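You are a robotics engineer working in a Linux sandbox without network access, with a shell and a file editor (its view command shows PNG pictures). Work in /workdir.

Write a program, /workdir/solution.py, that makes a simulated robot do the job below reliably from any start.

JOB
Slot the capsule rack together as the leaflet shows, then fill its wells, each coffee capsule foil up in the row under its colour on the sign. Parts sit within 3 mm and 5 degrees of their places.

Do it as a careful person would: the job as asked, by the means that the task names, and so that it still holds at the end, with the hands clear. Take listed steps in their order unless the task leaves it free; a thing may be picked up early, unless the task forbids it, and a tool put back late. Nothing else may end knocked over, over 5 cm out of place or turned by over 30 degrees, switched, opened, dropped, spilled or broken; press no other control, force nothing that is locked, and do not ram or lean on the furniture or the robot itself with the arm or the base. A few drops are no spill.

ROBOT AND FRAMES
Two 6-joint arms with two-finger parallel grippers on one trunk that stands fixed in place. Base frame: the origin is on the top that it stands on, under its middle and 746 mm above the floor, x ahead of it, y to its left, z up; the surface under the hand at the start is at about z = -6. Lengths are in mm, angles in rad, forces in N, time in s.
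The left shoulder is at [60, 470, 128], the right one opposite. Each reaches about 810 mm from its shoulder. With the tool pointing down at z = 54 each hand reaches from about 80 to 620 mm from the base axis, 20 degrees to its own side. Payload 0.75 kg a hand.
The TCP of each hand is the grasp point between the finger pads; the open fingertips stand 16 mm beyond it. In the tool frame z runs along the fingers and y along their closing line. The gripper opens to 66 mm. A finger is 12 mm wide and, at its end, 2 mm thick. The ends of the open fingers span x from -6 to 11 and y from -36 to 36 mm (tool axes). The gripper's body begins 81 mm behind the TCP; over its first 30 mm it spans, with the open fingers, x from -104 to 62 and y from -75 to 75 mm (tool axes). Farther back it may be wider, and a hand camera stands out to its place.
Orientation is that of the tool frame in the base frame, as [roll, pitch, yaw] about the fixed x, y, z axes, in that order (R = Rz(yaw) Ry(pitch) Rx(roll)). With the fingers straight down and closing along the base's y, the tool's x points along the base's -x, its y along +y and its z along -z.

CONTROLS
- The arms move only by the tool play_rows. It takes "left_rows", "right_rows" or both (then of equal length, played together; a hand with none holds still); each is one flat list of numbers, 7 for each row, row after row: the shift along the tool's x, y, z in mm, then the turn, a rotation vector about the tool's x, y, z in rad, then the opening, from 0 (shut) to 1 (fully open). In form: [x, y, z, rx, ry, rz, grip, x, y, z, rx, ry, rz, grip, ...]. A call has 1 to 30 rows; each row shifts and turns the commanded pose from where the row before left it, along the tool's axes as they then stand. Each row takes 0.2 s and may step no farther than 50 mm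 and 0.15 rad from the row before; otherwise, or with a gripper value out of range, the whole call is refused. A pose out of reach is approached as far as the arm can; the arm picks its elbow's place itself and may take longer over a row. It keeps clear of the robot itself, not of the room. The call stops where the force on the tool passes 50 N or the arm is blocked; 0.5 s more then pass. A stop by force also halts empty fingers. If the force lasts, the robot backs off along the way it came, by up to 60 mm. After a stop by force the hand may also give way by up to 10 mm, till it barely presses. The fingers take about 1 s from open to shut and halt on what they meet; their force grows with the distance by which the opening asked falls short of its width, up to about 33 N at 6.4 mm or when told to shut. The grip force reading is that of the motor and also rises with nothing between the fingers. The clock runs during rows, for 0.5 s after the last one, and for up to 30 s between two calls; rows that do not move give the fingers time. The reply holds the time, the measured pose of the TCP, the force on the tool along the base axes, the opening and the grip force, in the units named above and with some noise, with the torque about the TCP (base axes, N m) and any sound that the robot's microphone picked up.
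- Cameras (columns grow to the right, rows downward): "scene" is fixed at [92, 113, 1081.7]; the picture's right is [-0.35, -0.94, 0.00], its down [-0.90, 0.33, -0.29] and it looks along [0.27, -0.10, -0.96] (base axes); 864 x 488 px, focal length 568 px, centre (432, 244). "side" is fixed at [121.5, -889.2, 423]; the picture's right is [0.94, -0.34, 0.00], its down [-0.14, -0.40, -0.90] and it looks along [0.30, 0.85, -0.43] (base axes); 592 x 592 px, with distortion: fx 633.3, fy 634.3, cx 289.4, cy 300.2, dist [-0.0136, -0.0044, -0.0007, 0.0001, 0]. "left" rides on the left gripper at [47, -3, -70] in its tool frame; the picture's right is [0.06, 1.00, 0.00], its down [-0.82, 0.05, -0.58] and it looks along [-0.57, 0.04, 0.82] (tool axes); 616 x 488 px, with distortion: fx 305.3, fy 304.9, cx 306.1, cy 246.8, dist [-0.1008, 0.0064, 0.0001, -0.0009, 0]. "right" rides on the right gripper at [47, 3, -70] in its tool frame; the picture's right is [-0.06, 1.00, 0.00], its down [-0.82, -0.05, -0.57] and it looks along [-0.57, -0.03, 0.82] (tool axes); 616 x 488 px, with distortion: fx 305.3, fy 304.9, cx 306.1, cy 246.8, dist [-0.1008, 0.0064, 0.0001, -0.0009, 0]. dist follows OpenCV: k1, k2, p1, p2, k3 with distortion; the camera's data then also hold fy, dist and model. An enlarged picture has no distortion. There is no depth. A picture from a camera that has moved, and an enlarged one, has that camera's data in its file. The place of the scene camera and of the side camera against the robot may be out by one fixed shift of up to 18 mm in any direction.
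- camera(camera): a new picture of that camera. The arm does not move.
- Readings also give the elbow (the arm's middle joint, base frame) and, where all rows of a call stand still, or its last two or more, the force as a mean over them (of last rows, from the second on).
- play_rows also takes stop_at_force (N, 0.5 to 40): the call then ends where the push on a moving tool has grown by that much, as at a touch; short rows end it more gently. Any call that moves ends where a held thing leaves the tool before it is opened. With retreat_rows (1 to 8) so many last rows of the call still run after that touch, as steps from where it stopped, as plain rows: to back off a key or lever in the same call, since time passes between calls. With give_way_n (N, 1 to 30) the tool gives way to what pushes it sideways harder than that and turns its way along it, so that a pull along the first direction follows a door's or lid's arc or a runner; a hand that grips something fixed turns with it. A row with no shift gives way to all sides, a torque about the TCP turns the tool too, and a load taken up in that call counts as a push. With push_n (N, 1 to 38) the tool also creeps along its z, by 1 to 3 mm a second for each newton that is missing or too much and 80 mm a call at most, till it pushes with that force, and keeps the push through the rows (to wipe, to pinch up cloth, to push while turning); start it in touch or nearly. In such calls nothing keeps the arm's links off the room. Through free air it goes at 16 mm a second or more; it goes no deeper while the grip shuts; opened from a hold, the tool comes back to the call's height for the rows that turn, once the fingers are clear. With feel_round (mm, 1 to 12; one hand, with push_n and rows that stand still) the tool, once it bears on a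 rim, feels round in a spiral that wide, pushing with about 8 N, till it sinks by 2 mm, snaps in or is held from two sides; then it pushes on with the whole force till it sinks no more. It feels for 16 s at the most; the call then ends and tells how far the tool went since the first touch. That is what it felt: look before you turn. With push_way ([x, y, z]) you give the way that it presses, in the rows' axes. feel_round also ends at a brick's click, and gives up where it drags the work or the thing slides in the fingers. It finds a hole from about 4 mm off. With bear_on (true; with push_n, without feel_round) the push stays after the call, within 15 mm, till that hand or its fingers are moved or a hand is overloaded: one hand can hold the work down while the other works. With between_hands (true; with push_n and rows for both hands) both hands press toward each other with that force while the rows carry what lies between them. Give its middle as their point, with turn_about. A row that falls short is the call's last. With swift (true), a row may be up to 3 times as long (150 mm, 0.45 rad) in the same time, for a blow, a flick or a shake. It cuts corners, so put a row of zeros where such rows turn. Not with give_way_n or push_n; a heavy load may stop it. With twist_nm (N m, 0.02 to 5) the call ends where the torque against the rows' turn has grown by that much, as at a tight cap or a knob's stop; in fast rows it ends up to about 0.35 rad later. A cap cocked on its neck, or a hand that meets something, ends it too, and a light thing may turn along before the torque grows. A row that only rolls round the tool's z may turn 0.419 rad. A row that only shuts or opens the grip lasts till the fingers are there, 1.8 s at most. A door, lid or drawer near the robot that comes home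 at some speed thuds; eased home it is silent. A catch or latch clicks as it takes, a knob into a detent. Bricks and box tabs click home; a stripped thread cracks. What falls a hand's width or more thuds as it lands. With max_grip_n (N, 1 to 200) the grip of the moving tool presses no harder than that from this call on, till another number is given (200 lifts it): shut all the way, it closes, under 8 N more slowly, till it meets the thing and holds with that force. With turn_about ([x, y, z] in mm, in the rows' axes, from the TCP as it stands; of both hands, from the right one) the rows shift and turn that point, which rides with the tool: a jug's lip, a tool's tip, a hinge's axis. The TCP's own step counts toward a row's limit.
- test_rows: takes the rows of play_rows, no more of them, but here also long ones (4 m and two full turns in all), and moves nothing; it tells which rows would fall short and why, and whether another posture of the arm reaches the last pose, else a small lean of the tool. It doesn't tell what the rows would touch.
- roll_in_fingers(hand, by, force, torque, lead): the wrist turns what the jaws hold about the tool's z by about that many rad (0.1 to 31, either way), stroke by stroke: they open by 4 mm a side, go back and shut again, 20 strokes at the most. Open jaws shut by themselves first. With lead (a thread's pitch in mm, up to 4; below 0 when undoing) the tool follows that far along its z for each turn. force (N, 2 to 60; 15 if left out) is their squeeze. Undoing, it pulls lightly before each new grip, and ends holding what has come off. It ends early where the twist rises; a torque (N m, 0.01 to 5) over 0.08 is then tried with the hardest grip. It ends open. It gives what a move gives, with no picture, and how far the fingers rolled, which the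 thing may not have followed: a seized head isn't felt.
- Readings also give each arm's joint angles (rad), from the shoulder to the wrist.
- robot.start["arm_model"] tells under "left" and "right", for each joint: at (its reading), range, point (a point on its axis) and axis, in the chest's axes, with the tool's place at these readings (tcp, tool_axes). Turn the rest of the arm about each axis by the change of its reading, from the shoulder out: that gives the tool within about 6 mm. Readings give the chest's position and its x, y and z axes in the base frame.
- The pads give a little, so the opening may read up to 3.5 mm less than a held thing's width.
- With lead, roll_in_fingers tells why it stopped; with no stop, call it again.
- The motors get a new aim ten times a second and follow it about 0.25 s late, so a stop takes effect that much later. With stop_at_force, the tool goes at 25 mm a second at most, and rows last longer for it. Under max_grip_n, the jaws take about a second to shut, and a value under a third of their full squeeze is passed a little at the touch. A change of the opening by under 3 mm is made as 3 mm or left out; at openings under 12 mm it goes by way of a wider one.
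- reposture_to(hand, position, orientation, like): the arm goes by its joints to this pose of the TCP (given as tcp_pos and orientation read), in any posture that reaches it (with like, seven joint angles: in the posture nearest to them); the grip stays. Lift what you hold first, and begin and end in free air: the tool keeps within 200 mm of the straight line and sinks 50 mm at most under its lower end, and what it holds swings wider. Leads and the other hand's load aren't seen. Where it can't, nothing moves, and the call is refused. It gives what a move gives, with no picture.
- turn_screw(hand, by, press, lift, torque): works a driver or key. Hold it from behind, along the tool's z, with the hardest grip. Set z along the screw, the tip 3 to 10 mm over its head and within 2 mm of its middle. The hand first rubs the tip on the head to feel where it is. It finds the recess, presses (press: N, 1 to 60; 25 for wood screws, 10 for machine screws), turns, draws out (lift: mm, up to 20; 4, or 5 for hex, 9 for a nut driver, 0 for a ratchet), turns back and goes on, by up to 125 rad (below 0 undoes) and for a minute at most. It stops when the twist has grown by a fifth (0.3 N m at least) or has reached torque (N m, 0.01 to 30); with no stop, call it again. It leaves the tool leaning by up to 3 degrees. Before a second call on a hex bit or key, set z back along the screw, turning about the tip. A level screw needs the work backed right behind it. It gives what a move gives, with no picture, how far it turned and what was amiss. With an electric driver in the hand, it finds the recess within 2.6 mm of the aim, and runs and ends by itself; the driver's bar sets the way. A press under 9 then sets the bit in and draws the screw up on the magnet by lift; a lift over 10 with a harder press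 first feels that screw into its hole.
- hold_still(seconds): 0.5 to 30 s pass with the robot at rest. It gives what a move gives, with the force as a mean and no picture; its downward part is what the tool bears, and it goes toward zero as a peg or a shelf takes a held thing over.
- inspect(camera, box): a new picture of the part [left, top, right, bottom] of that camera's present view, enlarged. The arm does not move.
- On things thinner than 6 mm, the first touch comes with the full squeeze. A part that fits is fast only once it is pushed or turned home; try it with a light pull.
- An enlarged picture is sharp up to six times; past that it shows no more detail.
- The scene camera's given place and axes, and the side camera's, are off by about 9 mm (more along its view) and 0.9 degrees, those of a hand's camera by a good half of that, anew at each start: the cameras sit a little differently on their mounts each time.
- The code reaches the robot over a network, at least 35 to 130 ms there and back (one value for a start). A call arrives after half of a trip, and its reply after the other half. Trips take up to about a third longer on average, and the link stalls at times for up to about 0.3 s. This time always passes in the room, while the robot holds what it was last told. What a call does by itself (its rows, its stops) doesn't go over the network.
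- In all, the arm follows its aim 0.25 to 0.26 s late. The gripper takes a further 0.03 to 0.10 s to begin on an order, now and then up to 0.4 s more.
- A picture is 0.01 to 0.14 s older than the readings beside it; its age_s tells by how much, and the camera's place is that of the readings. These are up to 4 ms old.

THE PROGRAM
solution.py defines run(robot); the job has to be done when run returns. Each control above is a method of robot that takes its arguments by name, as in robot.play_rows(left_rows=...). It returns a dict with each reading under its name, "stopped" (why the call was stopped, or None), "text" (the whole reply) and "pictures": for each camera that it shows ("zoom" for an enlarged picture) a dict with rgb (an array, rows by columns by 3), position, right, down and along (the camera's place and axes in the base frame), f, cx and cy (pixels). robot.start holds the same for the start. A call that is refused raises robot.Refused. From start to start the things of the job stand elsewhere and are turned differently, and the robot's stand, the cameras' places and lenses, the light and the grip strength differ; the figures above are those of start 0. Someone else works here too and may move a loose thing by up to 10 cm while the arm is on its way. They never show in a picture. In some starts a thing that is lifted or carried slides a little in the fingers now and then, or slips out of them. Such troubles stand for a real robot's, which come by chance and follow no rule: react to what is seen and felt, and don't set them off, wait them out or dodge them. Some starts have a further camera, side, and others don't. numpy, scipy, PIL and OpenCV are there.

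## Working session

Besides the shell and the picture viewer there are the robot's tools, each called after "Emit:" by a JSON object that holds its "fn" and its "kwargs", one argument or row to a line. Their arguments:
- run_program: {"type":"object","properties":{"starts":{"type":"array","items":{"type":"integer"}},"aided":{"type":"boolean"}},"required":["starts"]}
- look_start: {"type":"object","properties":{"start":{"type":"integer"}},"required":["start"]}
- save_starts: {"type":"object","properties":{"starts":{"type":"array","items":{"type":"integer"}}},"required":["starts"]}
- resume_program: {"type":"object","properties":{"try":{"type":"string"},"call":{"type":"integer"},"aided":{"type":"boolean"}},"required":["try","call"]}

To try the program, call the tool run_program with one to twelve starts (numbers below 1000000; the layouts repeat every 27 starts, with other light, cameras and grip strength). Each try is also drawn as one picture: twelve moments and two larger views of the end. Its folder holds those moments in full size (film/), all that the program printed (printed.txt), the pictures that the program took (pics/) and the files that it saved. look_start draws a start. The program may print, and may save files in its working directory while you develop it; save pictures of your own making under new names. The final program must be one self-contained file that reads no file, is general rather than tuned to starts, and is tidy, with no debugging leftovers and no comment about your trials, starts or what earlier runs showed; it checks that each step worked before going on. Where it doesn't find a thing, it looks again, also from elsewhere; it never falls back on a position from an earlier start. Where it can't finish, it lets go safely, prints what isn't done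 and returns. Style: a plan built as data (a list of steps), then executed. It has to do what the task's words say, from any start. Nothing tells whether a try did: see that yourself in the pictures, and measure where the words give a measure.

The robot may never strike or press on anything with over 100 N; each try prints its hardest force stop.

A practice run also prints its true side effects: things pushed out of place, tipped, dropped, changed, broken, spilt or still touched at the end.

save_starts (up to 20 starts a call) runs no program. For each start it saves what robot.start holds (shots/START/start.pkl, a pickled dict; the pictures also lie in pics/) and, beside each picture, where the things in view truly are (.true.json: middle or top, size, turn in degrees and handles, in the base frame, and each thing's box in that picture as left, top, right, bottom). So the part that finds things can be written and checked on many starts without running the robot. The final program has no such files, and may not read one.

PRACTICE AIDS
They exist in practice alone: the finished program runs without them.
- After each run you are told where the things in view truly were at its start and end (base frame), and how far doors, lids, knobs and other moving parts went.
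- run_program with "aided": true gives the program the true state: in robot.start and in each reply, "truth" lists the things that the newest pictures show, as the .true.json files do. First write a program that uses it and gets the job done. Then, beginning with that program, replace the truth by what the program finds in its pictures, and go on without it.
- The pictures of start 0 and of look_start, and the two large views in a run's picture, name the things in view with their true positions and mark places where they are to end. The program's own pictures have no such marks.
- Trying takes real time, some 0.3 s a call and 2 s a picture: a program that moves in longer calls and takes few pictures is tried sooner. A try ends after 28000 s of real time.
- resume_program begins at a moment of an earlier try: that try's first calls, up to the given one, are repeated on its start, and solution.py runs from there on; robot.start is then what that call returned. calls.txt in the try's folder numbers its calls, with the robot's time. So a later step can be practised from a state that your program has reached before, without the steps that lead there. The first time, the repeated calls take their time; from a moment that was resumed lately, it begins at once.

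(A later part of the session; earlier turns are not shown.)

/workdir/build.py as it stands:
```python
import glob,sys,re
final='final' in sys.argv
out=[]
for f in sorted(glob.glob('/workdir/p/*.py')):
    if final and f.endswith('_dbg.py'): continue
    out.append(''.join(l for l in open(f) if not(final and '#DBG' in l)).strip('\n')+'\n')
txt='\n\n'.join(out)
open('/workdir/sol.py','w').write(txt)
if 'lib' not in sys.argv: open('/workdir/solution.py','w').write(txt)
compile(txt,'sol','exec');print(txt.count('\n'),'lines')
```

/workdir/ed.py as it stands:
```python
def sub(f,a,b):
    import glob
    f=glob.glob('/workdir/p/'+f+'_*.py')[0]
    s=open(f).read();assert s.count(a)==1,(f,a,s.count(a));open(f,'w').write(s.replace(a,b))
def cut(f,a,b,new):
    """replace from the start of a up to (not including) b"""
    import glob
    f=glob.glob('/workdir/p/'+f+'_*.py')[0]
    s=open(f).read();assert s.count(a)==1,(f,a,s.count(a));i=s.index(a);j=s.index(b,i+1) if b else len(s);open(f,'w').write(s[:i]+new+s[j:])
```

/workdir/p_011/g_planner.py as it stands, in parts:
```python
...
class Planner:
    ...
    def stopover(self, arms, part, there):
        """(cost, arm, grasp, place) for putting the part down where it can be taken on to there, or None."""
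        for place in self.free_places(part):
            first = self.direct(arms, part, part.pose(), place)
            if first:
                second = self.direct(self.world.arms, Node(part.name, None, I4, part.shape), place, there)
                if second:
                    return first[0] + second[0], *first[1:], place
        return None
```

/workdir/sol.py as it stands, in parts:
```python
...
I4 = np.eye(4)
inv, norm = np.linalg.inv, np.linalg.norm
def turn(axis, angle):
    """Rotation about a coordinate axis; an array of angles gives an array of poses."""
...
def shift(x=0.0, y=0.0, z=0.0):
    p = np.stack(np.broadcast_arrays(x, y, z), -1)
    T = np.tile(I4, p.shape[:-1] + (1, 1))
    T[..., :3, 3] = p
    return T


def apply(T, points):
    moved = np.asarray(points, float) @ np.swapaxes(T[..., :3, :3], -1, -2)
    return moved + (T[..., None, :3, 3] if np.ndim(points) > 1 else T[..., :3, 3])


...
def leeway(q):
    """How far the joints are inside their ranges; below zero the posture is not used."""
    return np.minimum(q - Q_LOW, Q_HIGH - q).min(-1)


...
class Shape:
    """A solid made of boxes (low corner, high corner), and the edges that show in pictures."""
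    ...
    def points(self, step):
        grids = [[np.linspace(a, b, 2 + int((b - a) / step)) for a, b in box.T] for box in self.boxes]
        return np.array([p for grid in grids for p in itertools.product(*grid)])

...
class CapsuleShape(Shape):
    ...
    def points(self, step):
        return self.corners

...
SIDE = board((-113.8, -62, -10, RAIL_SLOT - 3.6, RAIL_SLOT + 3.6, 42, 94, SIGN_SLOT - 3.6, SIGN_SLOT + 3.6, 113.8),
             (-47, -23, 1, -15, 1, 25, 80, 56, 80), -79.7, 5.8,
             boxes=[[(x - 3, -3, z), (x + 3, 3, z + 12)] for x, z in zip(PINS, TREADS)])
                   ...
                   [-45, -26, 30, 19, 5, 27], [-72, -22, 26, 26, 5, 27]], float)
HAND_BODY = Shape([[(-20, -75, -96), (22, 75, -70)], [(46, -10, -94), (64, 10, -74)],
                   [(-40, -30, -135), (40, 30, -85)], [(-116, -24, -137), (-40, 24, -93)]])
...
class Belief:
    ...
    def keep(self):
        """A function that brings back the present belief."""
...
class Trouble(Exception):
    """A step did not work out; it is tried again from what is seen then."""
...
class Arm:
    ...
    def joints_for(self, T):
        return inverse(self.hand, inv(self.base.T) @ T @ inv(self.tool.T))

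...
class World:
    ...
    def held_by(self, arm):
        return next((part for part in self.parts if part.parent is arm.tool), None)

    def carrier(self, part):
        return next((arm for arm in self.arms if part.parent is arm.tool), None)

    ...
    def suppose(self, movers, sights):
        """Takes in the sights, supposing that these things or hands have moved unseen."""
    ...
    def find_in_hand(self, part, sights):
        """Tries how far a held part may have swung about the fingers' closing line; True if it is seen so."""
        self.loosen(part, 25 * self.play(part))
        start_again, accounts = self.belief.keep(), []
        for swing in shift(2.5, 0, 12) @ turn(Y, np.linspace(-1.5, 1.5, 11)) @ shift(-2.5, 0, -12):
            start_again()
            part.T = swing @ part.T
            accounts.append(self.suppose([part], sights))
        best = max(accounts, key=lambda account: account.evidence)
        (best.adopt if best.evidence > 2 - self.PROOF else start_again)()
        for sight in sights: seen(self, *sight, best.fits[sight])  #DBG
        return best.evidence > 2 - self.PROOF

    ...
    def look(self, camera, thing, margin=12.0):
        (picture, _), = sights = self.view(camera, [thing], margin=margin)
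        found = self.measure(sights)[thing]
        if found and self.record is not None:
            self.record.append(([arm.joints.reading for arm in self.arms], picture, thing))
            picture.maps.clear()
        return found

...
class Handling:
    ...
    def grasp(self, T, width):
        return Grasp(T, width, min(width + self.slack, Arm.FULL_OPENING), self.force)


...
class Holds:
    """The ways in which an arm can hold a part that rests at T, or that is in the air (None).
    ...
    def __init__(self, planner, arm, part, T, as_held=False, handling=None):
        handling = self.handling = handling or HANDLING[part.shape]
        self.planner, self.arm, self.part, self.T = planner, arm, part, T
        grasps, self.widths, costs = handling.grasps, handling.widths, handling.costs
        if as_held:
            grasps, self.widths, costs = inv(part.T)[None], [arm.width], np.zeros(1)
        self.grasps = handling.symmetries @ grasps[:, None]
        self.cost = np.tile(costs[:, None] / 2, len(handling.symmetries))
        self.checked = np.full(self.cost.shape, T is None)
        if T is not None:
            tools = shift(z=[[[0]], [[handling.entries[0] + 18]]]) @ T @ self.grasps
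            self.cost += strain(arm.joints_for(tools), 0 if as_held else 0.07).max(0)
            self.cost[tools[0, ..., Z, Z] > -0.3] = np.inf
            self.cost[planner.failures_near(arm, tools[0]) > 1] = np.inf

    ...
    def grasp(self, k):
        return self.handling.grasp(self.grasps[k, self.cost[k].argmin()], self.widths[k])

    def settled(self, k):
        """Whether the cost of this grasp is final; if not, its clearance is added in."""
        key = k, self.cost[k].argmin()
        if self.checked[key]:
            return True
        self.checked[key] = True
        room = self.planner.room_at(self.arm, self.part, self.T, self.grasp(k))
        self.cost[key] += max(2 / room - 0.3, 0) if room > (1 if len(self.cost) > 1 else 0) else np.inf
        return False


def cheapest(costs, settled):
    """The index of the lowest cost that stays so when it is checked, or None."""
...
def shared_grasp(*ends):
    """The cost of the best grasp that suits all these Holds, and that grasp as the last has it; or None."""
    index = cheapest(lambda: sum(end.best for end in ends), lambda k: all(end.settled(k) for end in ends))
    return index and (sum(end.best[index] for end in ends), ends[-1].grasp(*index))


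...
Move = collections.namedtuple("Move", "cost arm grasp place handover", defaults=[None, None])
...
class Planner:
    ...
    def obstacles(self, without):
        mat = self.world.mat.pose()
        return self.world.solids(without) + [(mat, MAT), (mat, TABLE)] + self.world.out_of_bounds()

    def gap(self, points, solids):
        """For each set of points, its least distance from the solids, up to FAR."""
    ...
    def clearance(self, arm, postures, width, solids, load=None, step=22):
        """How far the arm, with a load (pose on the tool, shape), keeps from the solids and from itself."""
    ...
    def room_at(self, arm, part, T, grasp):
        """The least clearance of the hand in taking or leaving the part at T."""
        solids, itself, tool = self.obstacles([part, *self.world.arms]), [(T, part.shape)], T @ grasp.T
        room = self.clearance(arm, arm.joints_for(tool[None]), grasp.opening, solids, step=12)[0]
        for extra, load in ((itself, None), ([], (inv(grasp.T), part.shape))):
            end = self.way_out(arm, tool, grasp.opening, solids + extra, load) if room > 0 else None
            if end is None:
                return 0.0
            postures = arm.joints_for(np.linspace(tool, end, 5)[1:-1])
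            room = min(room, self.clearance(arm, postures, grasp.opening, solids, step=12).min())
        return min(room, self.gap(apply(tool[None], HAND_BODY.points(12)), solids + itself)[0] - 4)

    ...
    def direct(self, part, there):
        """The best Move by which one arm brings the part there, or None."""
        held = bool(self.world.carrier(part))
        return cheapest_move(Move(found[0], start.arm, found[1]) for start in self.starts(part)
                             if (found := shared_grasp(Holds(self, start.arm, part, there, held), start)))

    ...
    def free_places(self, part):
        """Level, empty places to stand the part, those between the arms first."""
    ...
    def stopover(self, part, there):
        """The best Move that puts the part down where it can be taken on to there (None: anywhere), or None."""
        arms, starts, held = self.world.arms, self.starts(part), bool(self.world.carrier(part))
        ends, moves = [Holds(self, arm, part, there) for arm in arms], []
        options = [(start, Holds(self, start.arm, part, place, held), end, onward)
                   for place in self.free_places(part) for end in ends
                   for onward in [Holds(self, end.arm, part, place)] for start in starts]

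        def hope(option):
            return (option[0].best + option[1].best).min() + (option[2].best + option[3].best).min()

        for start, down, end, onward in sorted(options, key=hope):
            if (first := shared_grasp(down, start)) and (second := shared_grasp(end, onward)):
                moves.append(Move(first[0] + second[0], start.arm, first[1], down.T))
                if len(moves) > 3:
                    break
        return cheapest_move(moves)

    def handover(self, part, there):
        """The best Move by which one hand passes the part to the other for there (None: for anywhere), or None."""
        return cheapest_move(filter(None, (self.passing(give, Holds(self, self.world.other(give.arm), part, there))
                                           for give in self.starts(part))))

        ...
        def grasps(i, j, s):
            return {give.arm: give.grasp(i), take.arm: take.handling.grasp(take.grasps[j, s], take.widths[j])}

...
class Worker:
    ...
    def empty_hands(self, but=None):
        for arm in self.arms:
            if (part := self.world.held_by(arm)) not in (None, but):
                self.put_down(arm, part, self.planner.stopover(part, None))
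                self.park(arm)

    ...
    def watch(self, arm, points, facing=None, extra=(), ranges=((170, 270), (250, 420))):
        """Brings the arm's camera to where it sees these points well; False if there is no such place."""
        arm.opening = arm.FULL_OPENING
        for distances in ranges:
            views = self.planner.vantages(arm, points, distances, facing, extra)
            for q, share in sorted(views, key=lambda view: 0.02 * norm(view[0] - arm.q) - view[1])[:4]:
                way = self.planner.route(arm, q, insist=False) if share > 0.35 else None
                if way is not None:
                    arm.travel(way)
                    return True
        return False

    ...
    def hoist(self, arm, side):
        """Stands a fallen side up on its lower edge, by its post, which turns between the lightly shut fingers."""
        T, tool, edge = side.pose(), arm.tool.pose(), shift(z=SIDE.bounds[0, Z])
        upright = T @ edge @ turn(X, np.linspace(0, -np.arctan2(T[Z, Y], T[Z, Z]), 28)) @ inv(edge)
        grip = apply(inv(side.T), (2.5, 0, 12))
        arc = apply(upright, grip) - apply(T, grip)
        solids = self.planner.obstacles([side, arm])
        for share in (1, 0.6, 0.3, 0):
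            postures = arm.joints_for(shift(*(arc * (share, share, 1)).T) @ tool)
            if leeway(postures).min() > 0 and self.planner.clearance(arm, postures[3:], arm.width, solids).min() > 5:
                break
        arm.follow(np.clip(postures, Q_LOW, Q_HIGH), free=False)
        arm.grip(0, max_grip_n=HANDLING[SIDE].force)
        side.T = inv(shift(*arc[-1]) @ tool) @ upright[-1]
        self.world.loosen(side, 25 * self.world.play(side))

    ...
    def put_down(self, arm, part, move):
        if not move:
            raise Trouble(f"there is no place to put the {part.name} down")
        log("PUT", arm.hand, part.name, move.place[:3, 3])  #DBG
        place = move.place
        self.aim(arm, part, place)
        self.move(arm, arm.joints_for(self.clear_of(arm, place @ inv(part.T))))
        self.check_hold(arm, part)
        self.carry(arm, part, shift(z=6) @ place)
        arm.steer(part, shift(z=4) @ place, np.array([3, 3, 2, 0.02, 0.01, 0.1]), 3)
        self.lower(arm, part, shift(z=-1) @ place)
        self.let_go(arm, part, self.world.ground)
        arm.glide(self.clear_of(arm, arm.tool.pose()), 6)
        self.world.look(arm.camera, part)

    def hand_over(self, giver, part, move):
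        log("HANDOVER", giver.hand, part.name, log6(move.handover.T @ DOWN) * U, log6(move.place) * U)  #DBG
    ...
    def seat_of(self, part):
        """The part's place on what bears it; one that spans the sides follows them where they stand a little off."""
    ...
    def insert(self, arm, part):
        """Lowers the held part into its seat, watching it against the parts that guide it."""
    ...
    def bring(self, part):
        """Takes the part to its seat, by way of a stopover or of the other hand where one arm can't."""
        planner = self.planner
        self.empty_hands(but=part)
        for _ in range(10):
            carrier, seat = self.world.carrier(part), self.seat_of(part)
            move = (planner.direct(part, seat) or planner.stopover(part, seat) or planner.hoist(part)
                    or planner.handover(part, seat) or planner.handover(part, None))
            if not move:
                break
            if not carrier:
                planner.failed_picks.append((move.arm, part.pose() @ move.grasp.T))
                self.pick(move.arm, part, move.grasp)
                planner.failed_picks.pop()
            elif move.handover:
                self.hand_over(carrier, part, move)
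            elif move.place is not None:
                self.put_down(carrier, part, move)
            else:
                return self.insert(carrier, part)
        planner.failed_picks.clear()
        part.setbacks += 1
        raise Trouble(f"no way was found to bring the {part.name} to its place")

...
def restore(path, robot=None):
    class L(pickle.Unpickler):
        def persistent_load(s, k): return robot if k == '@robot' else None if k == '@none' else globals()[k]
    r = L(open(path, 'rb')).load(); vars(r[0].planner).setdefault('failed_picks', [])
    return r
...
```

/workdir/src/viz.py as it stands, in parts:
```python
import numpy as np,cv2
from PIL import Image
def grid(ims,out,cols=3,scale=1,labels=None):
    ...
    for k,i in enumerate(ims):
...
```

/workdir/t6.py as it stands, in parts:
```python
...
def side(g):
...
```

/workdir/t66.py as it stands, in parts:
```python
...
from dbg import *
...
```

```bash
cd /workdir && ./lg 029_start262 674 760 all | grep -v "present\|scene [fhrstp]" | head -40; cat > t67.py <<'E'
import sys
sys.path.insert(0,'src')
from dbg import *
np.set_printoptions(precision=2,suppress=True)
wk=restore('runs/029_start269/s/5_1r.pkl')[0];w=wk.world;p=wk.planner;part=wk.current;arm=w.carrier(part);seat=wk.seat_of(part)
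h=Holds(p,arm,part,seat,True);print(h.cost, arm.joints_for(seat@inv(part.T)))
g=h.grasp(0);print('room',p.room_at(arm,part,seat,g))
tool=seat@g.T;sol_=p.obstacles([part,*w.arms])
for z in (0,30,42,55,70,90,115,145,180):
    q=arm.joints_for(shift(z=z)@tool);print(z,leeway(q).round(2),p.clearance(arm,q[None],g.opening,sol_,step=12),p.clearance(arm,q[None],g.opening,sol_+[(seat,SIDE)]),p.clearance(arm,q[None],g.opening,sol_,(part.T,SIDE)))
print('body',p.gap(apply(tool[None],HAND_BODY.points(12)),[(seat,SIDE)]))
print(len(p.free_places(part)))
E
python t67.py
```

```text
 674.4 #262 right shelf 4 0.73/112 [0.3 0. -0.1 0.9 0.6 0.9] 1
 674.4 #262 right purple c 4 0.99/45 [-1.1 -4.8 -11. 17.8 0.8 -4.4] 4
 674.4 #263 left shelf 4 0.87/407 [0. -0.1 0.2 0.4 -1.3 -0.2] 0
 674.4 #263 left purple c 4 0.72/65 [-0.5 0.9 -0. -9.9 -11.5 2.3] 0
 674.4 off [0.7 -0.8 0.3 -15.2 -6.7 4.5]
 674.4 ===== 14_0 c 2 of the top shelf cpu 42 calls 521
 674.4 PICK right orange c 2 [-0.6 -0.4 20.8 91.4 -341. 518.2] at [ 567.3 -143.8 14.1]
 687.2 #266 right orange c 2 0.87/144 [0.2 0.1 -0.4 -0.6 1. -3.5] 0
 688.9 #267 right orange c 2 0.86/142 [0.4 0.1 -0.3 -0.6 0.8 -9.5] 0
 688.9 steer 0 [-1.1 0.7 0.5 -3. -0.6 1.5]
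 692.8 steer 3 [0.6 -0.2 0.5 -3. 11.5 -0.9]
 692.8 grip 0 -> 41.9 8.2 None
 696.9 #268 right orange c 2 0.87/128 [-0.1 0.2 -0.3 0.7 -2.5 11.7] 0
 696.9 in hand [-0.1 0.1 0.8 5.7 -8.7 5.4] 41.9
 696.9 PUT right orange c 2 [117.6 -0.5 6.1]
 704.8 #269 right orange c 2 0.35/116 REJECT
 704.8 #269 right orange c 2 0.72/121 [5.7 -4.6 -2.9 119.7 20.2 -31.2] 3
 704.8 in hand [-16.9 0.4 16.9 -57.7 1581.4 -50.2] 41.9
 704.8 TROUBLE the orange c 2 has turned too far in the fingers
 704.8 ===== 14_1r c 2 of the top shelf cpu 46 calls 538
 713.4 ===== 14_1 c 2 of the top shelf cpu 47 calls 544
 713.4 TROUBLE no way was found to bring the orange c 2 to its place
 713.4 ===== 15_0r c 3 of the top shelf cpu 49 calls 544
 713.4 ===== 15_0 c 3 of the top shelf cpu 50 calls 549
 713.4 TROUBLE there is no place to put the orange c 2 down
 713.4 ===== 15_1r c 3 of the top shelf cpu 53 calls 549
 713.4 found teal c 3 at [290.1 -119.1 14.1] [0. 0. 1.] 0.98 278
 713.4 found teal c 3 at [290.1 -119.1 14.1] [0. 0. 1.] 0.98 283
 741.0 TEXT ['heard: thud']
 741.0 found teal c 3 at [289.7 -119.5 14.1] [0. 0. 1.] 0.71 284
 741.0 #284 right teal c 3 0.72/89 [0.1 0.5 -1. -48. 7.3 42.5] 1
 749.5 ===== 15_1 c 3 of the top shelf cpu 71 calls 562
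 749.5 TROUBLE there is no place to put the orange c 2 down
 749.5 ===== 14_2r c 2 of the top shelf cpu 73 calls 562
 756.9 found teal c 3 at [290.1 -119.1 14.] [0. 0. 1.] 0.98 287
 756.9 found orange c 2 at [187.5 -437.8 6.] [0. 0. 1.] 0.98 292
 756.9 #292 scene orange c 2 0.98/75 [-0. 1.4 6.2 3.1 4.9 26.4] 0
 756.9 found teal c 3 at [290. -119.1 14.] [0. 0. 1.] 0.97 293
[[0.8]] [-0.77  0.88  0.67 -0.    1.59 -2.3 ]
room -0.5916036277399268
0 0.29 [44.38] [3.97] [0.3]
30 0.15 [45.] [8.65] [20.81]
42 0.06 [45.] [10.29] [32.81]
55 -0.12 [45.] [12.54] [21.82]
70 -0.18 [45.] [-0.14] [-0.14]
90 -0.18 [41.5] [-0.15] [-0.15]
115 -0.18 [21.] [-0.17] [-0.17]
145 -0.18 [-3.48] [-3.24] [-3.24]
180 -0.18 [-31.32] [-28.27] [-28.27]
body [3.41]
28
```

```bash
cd /workdir && ./sh 029_start262 268 269
```

```text
(no output)
```

View /tmp/a.png

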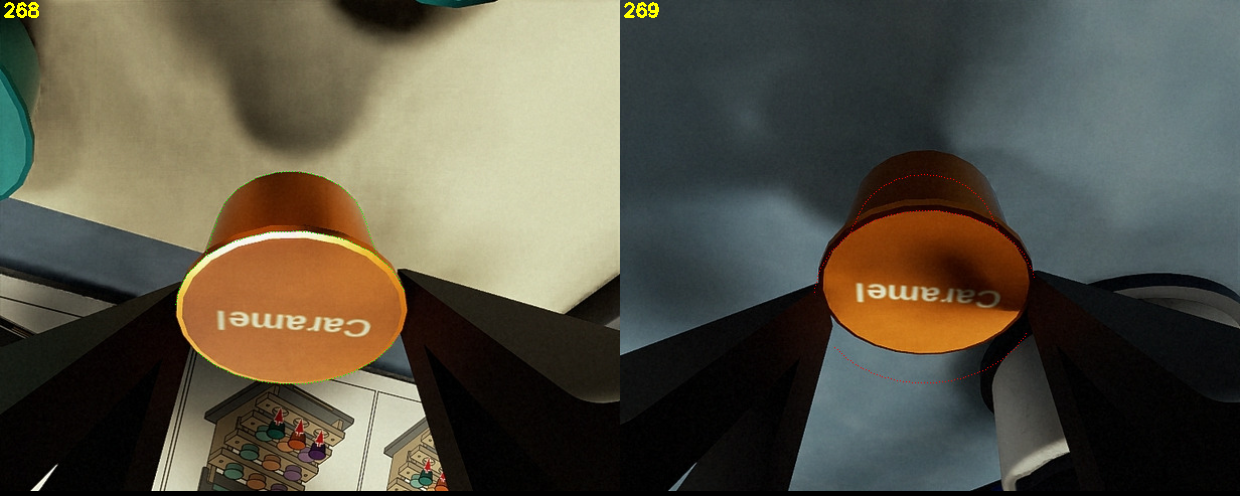

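```bash
cd /workdir && cat > e5.py <<'E'
from ed import *
sub('f','''        start_again, accounts = self.belief.keep(), []
        for swing in shift(2.5, 0, 12) @ turn(Y, np.linspace(-1.5, 1.5, 11)) @ shift(-2.5, 0, -12):
            start_again()
            part.T = swing @ part.T
            accounts.append(self.suppose([part], sights))
        best = max(accounts, key=lambda account: account.evidence)
''','''        start_again, accounts = self.belief.keep(), {}
        for swing in np.linspace(-1.5, 1.5, 11):
            start_again()
            part.T = shift(*PADS) @ turn(Y, swing) @ shift(*-PADS) @ part.T
            accounts[swing] = self.suppose([part], sights)
        best = accounts[max(accounts, key=lambda swing: accounts[swing].evidence - 2.5 * abs(swing))]
''')
sub('f','''may have swung about the fingers' closing line; True if it is seen so."""''','''may have swung about the fingers' closing line; True if it is seen so.
        Of swings that look alike, the least is taken."""''')
sub('b','''HAND_BODY = Shape(''','''PADS = np.array([2.5, 0, 12])
HAND_BODY = Shape(''')
sub('h','apply(inv(side.T), (2.5, 0, 12))','apply(inv(side.T), PADS)')
sub('h','''        """Brings the arm's camera to where it sees these points well; False if there is no such place."""
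''','''        """Brings an empty hand's camera to where it sees these points well; False if that can't be done."""
        if self.world.held_by(arm):
            return False
''')
sub('g','''        self.planner, self.arm, self.part, self.T = planner, arm, part, T
''','''        self.planner, self.arm, self.part, self.T, self.as_held = planner, arm, part, T, as_held
''')
sub('g','''tools[0, ..., Z, Z] > -0.3]''','''tools[0, ..., Z, Z] > (-0.15 if as_held else -0.3)]''')
sub('g','''        room = self.planner.room_at(self.arm, self.part, self.T, self.grasp(k))
        self.cost[key] += max(2 / room - 0.3, 0) if room > (1 if len(self.cost) > 1 else 0) else np.inf
''','''        room = self.planner.room_at(self.arm, self.part, self.T, self.grasp(k))
        if not self.as_held:
            body = apply(self.grasps[key][None], HAND_BODY.points(12))
            room = min(room, self.planner.gap(body, [(I4, self.part.shape)])[0] - 4)
        self.cost[key] += max(2 / room - 0.3, 0) if room > (0 if self.as_held else 1) else np.inf
''')
sub('g','''HAND_BODY.points(12)), solids + itself)[0] - 4)''','''HAND_BODY.points(12)), solids)[0] - 4)''')
sub('g','''    def handover(self, part, there):
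''','''    def put_aside(self, part):
        """A Move that puts a held part down anywhere: upright if that can be done, else as it hangs. Or None."""
        arm, shape, hanging = self.world.carrier(part), part.shape, I4.copy()
        if not arm:
            return None
        hanging[:3, :3] = Rotation.align_vectors([(0, 0, -1)], [part.T[Z, :3]])[0].as_matrix()
        hanging[Z, 3] = shape.bounds[0, Z] - apply(hanging, shape.points(30))[:, Z].min()
        for rest, place in itertools.product((I4, hanging, shift(z=8) @ hanging), self.free_places(part)):
            if found := shared_grasp(Holds(self, arm, part, place @ rest, as_held=True)):
                return Move(found[0], arm, found[1], place @ rest)
        return None

    def handover(self, part, there):
''')
sub('g','''where it can be taken on to there (None: anywhere), or None.''','''where it can be taken on to there, or None.''')
sub('h','self.planner.stopover(part, None)','self.planner.put_aside(part)')
sub('h','''or planner.handover(part, seat) or planner.handover(part, None))''','''or planner.handover(part, seat) or planner.handover(part, None) or planner.put_aside(part))''')
sub('h','''        self.world.look(arm.camera, part)

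    def hand_over''','''        if self.world.look(arm.camera, part) is False:
            raise Trouble(f"the {part.name} hasn't stayed where it was put")

    def hand_over''')
E
python e5.py; python build.py; cat > t67.py <<'E'
import sys
sys.path.insert(0,'src')
from dbg import *
np.set_printoptions(precision=2,suppress=True)
for f in ('029_start269/s/5_1r','029_start262/s/14_1r'):
  wk=restore(f'runs/{f}.pkl')[0];w=wk.world;p=wk.planner;part=wk.current;arm=w.carrier(part);seat=wk.seat_of(part);T0=part.T
  for sw in (0,-1.5,-.5,-.2,.2,.5,1):
    part.T=shift(*PADS)@turn(Y,sw)@shift(*-PADS)@T0;t=time.time()
    r=[fn() for fn in (lambda:p.direct(part,seat),lambda:p.stopover(part,seat),lambda:p.put_aside(part))]
    print(f,sw,[m and round(m.cost,1) for m in r],r[2] and (r[2].place[:3,3],r[2].place[2,:3],(r[2].place@r[2].grasp.T)[:3,2]),'%.0fs'%(time.time()-t))
E
python t67.py;python t66.py 029_start269 029_start262
```

```text
2439 lines
029_start269/s/5_1r 0 [np.float64(0.8), np.float64(4.2), np.float64(0.2)] (array([113.12,   6.03,  74.14]), array([0., 0., 1.]), array([-0.  ,  0.01, -1.  ])) 2s
029_start269/s/5_1r -1.5 [None, None, np.float64(0.2)] (array([113.12,   6.03, 113.1 ]), array([ 1.  , -0.  ,  0.06]), array([-0., -0., -1.])) 1s
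029_start269/s/5_1r -0.5 [np.float64(0.2), np.float64(4.3), np.float64(0.6)] (array([113.12,   6.03,  74.14]), array([0., 0., 1.]), array([-0.  , -0.49, -0.87])) 2s
029_start269/s/5_1r -0.2 [np.float64(0.3), np.float64(4.2), np.float64(0.3)] (array([113.12,   6.03,  74.14]), array([0., 0., 1.]), array([ 0.  ,  0.21, -0.98])) 2s
029_start269/s/5_1r 0.2 [None, np.float64(4.3), np.float64(0.1)] (array([113.12,   6.03,  74.14]), array([0., 0., 1.]), array([-0.  , -0.19, -0.98])) 2s
029_start269/s/5_1r 0.5 [None, np.float64(4.3), np.float64(0.2)] (array([113.12,   6.03,  74.14]), array([0., 0., 1.]), array([-0.  , -0.47, -0.88])) 2s
029_start269/s/5_1r 1 [None, np.float64(2.0), np.float64(2.3)] (array([172.81, -84.17,  74.14]), array([0., 0., 1.]), array([-0.01, -0.84, -0.55])) 2s
029_start262/s/14_1r 0 [None, None, np.float64(0.1)] (array([177.19,   6.51,  13.26]), array([-0.66,  0.67,  0.33]), array([ 0.14,  0.2 , -0.97])) 3s
029_start262/s/14_1r -1.5 [None, None, np.float64(0.1)] (array([177.19,   6.51,  13.83]), array([-0.33,  0.23, -0.92]), array([ 0.06,  0.09, -0.99])) 0s
029_start262/s/14_1r -0.5 [None, None, np.float64(0.1)] (array([177.19,   6.51,  17.02]), array([-0.72,  0.68, -0.16]), array([ 0.16,  0.2 , -0.97])) 0s
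029_start262/s/14_1r -0.2 [None, None, np.float64(0.1)] (array([177.19,   6.51,  13.41]), array([-0.71,  0.69,  0.14]), array([ 0.15,  0.21, -0.97])) 0s
029_start262/s/14_1r 0.2 [None, None, np.float64(0.1)] (array([177.19,   6.51,  14.12]), array([-0.59,  0.62,  0.51]), array([ 0.13,  0.18, -0.97])) 4s
029_start262/s/14_1r 0.5 [None, np.float64(0.9), np.float64(0.3)] (array([177.19,   6.51,   6.07]), array([0., 0., 1.]), array([-0.21,  0.64, -0.74])) 1s
029_start262/s/14_1r 1 [None, np.float64(0.8), np.float64(0.1)] (array([177.19,   6.51,   6.07]), array([0., 0., 1.]), array([-0.09,  0.22, -0.97])) 0s
269 1s l0.5 l4.2
262 17s l0.8 l0.3 l0.6 l2.2 l0.5 l0.4 rS0.6 rS0.5 l1.2 rS1.2 l0.8 rS0.9 rS0.8 rS0.8 rS0.8 rS0.7 rS0.7 rS0.7 rS0.7 rS0.6
```

```bash
cd /workdir && cat opt.json && python build.py && wc -l solution.py && df -h . | tail -1 && ls runs | tail -15 && ./fin '029_*'
```

```text
{}
2439 lines
2439 solution.py
/dev/vda        252G   32G   50G  40% /
028_start258
028_start259
028_start260
029_start261
029_start262
029_start263
029_start264
029_start265
029_start266
029_start267
029_start268
029_start269
029_start270
029_start271
029_start272
```

View /tmp/a.png

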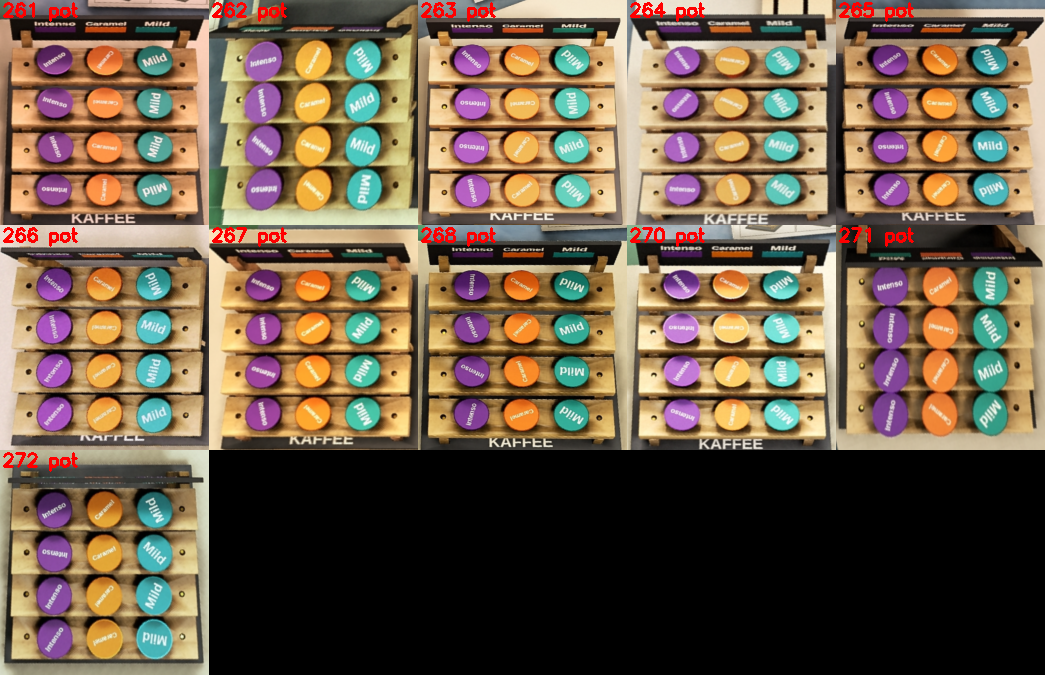

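```bash
cd /workdir && rm -rf p_030 && cp -r p p_030 && du -sh runs
```

```text
30G	runs
```

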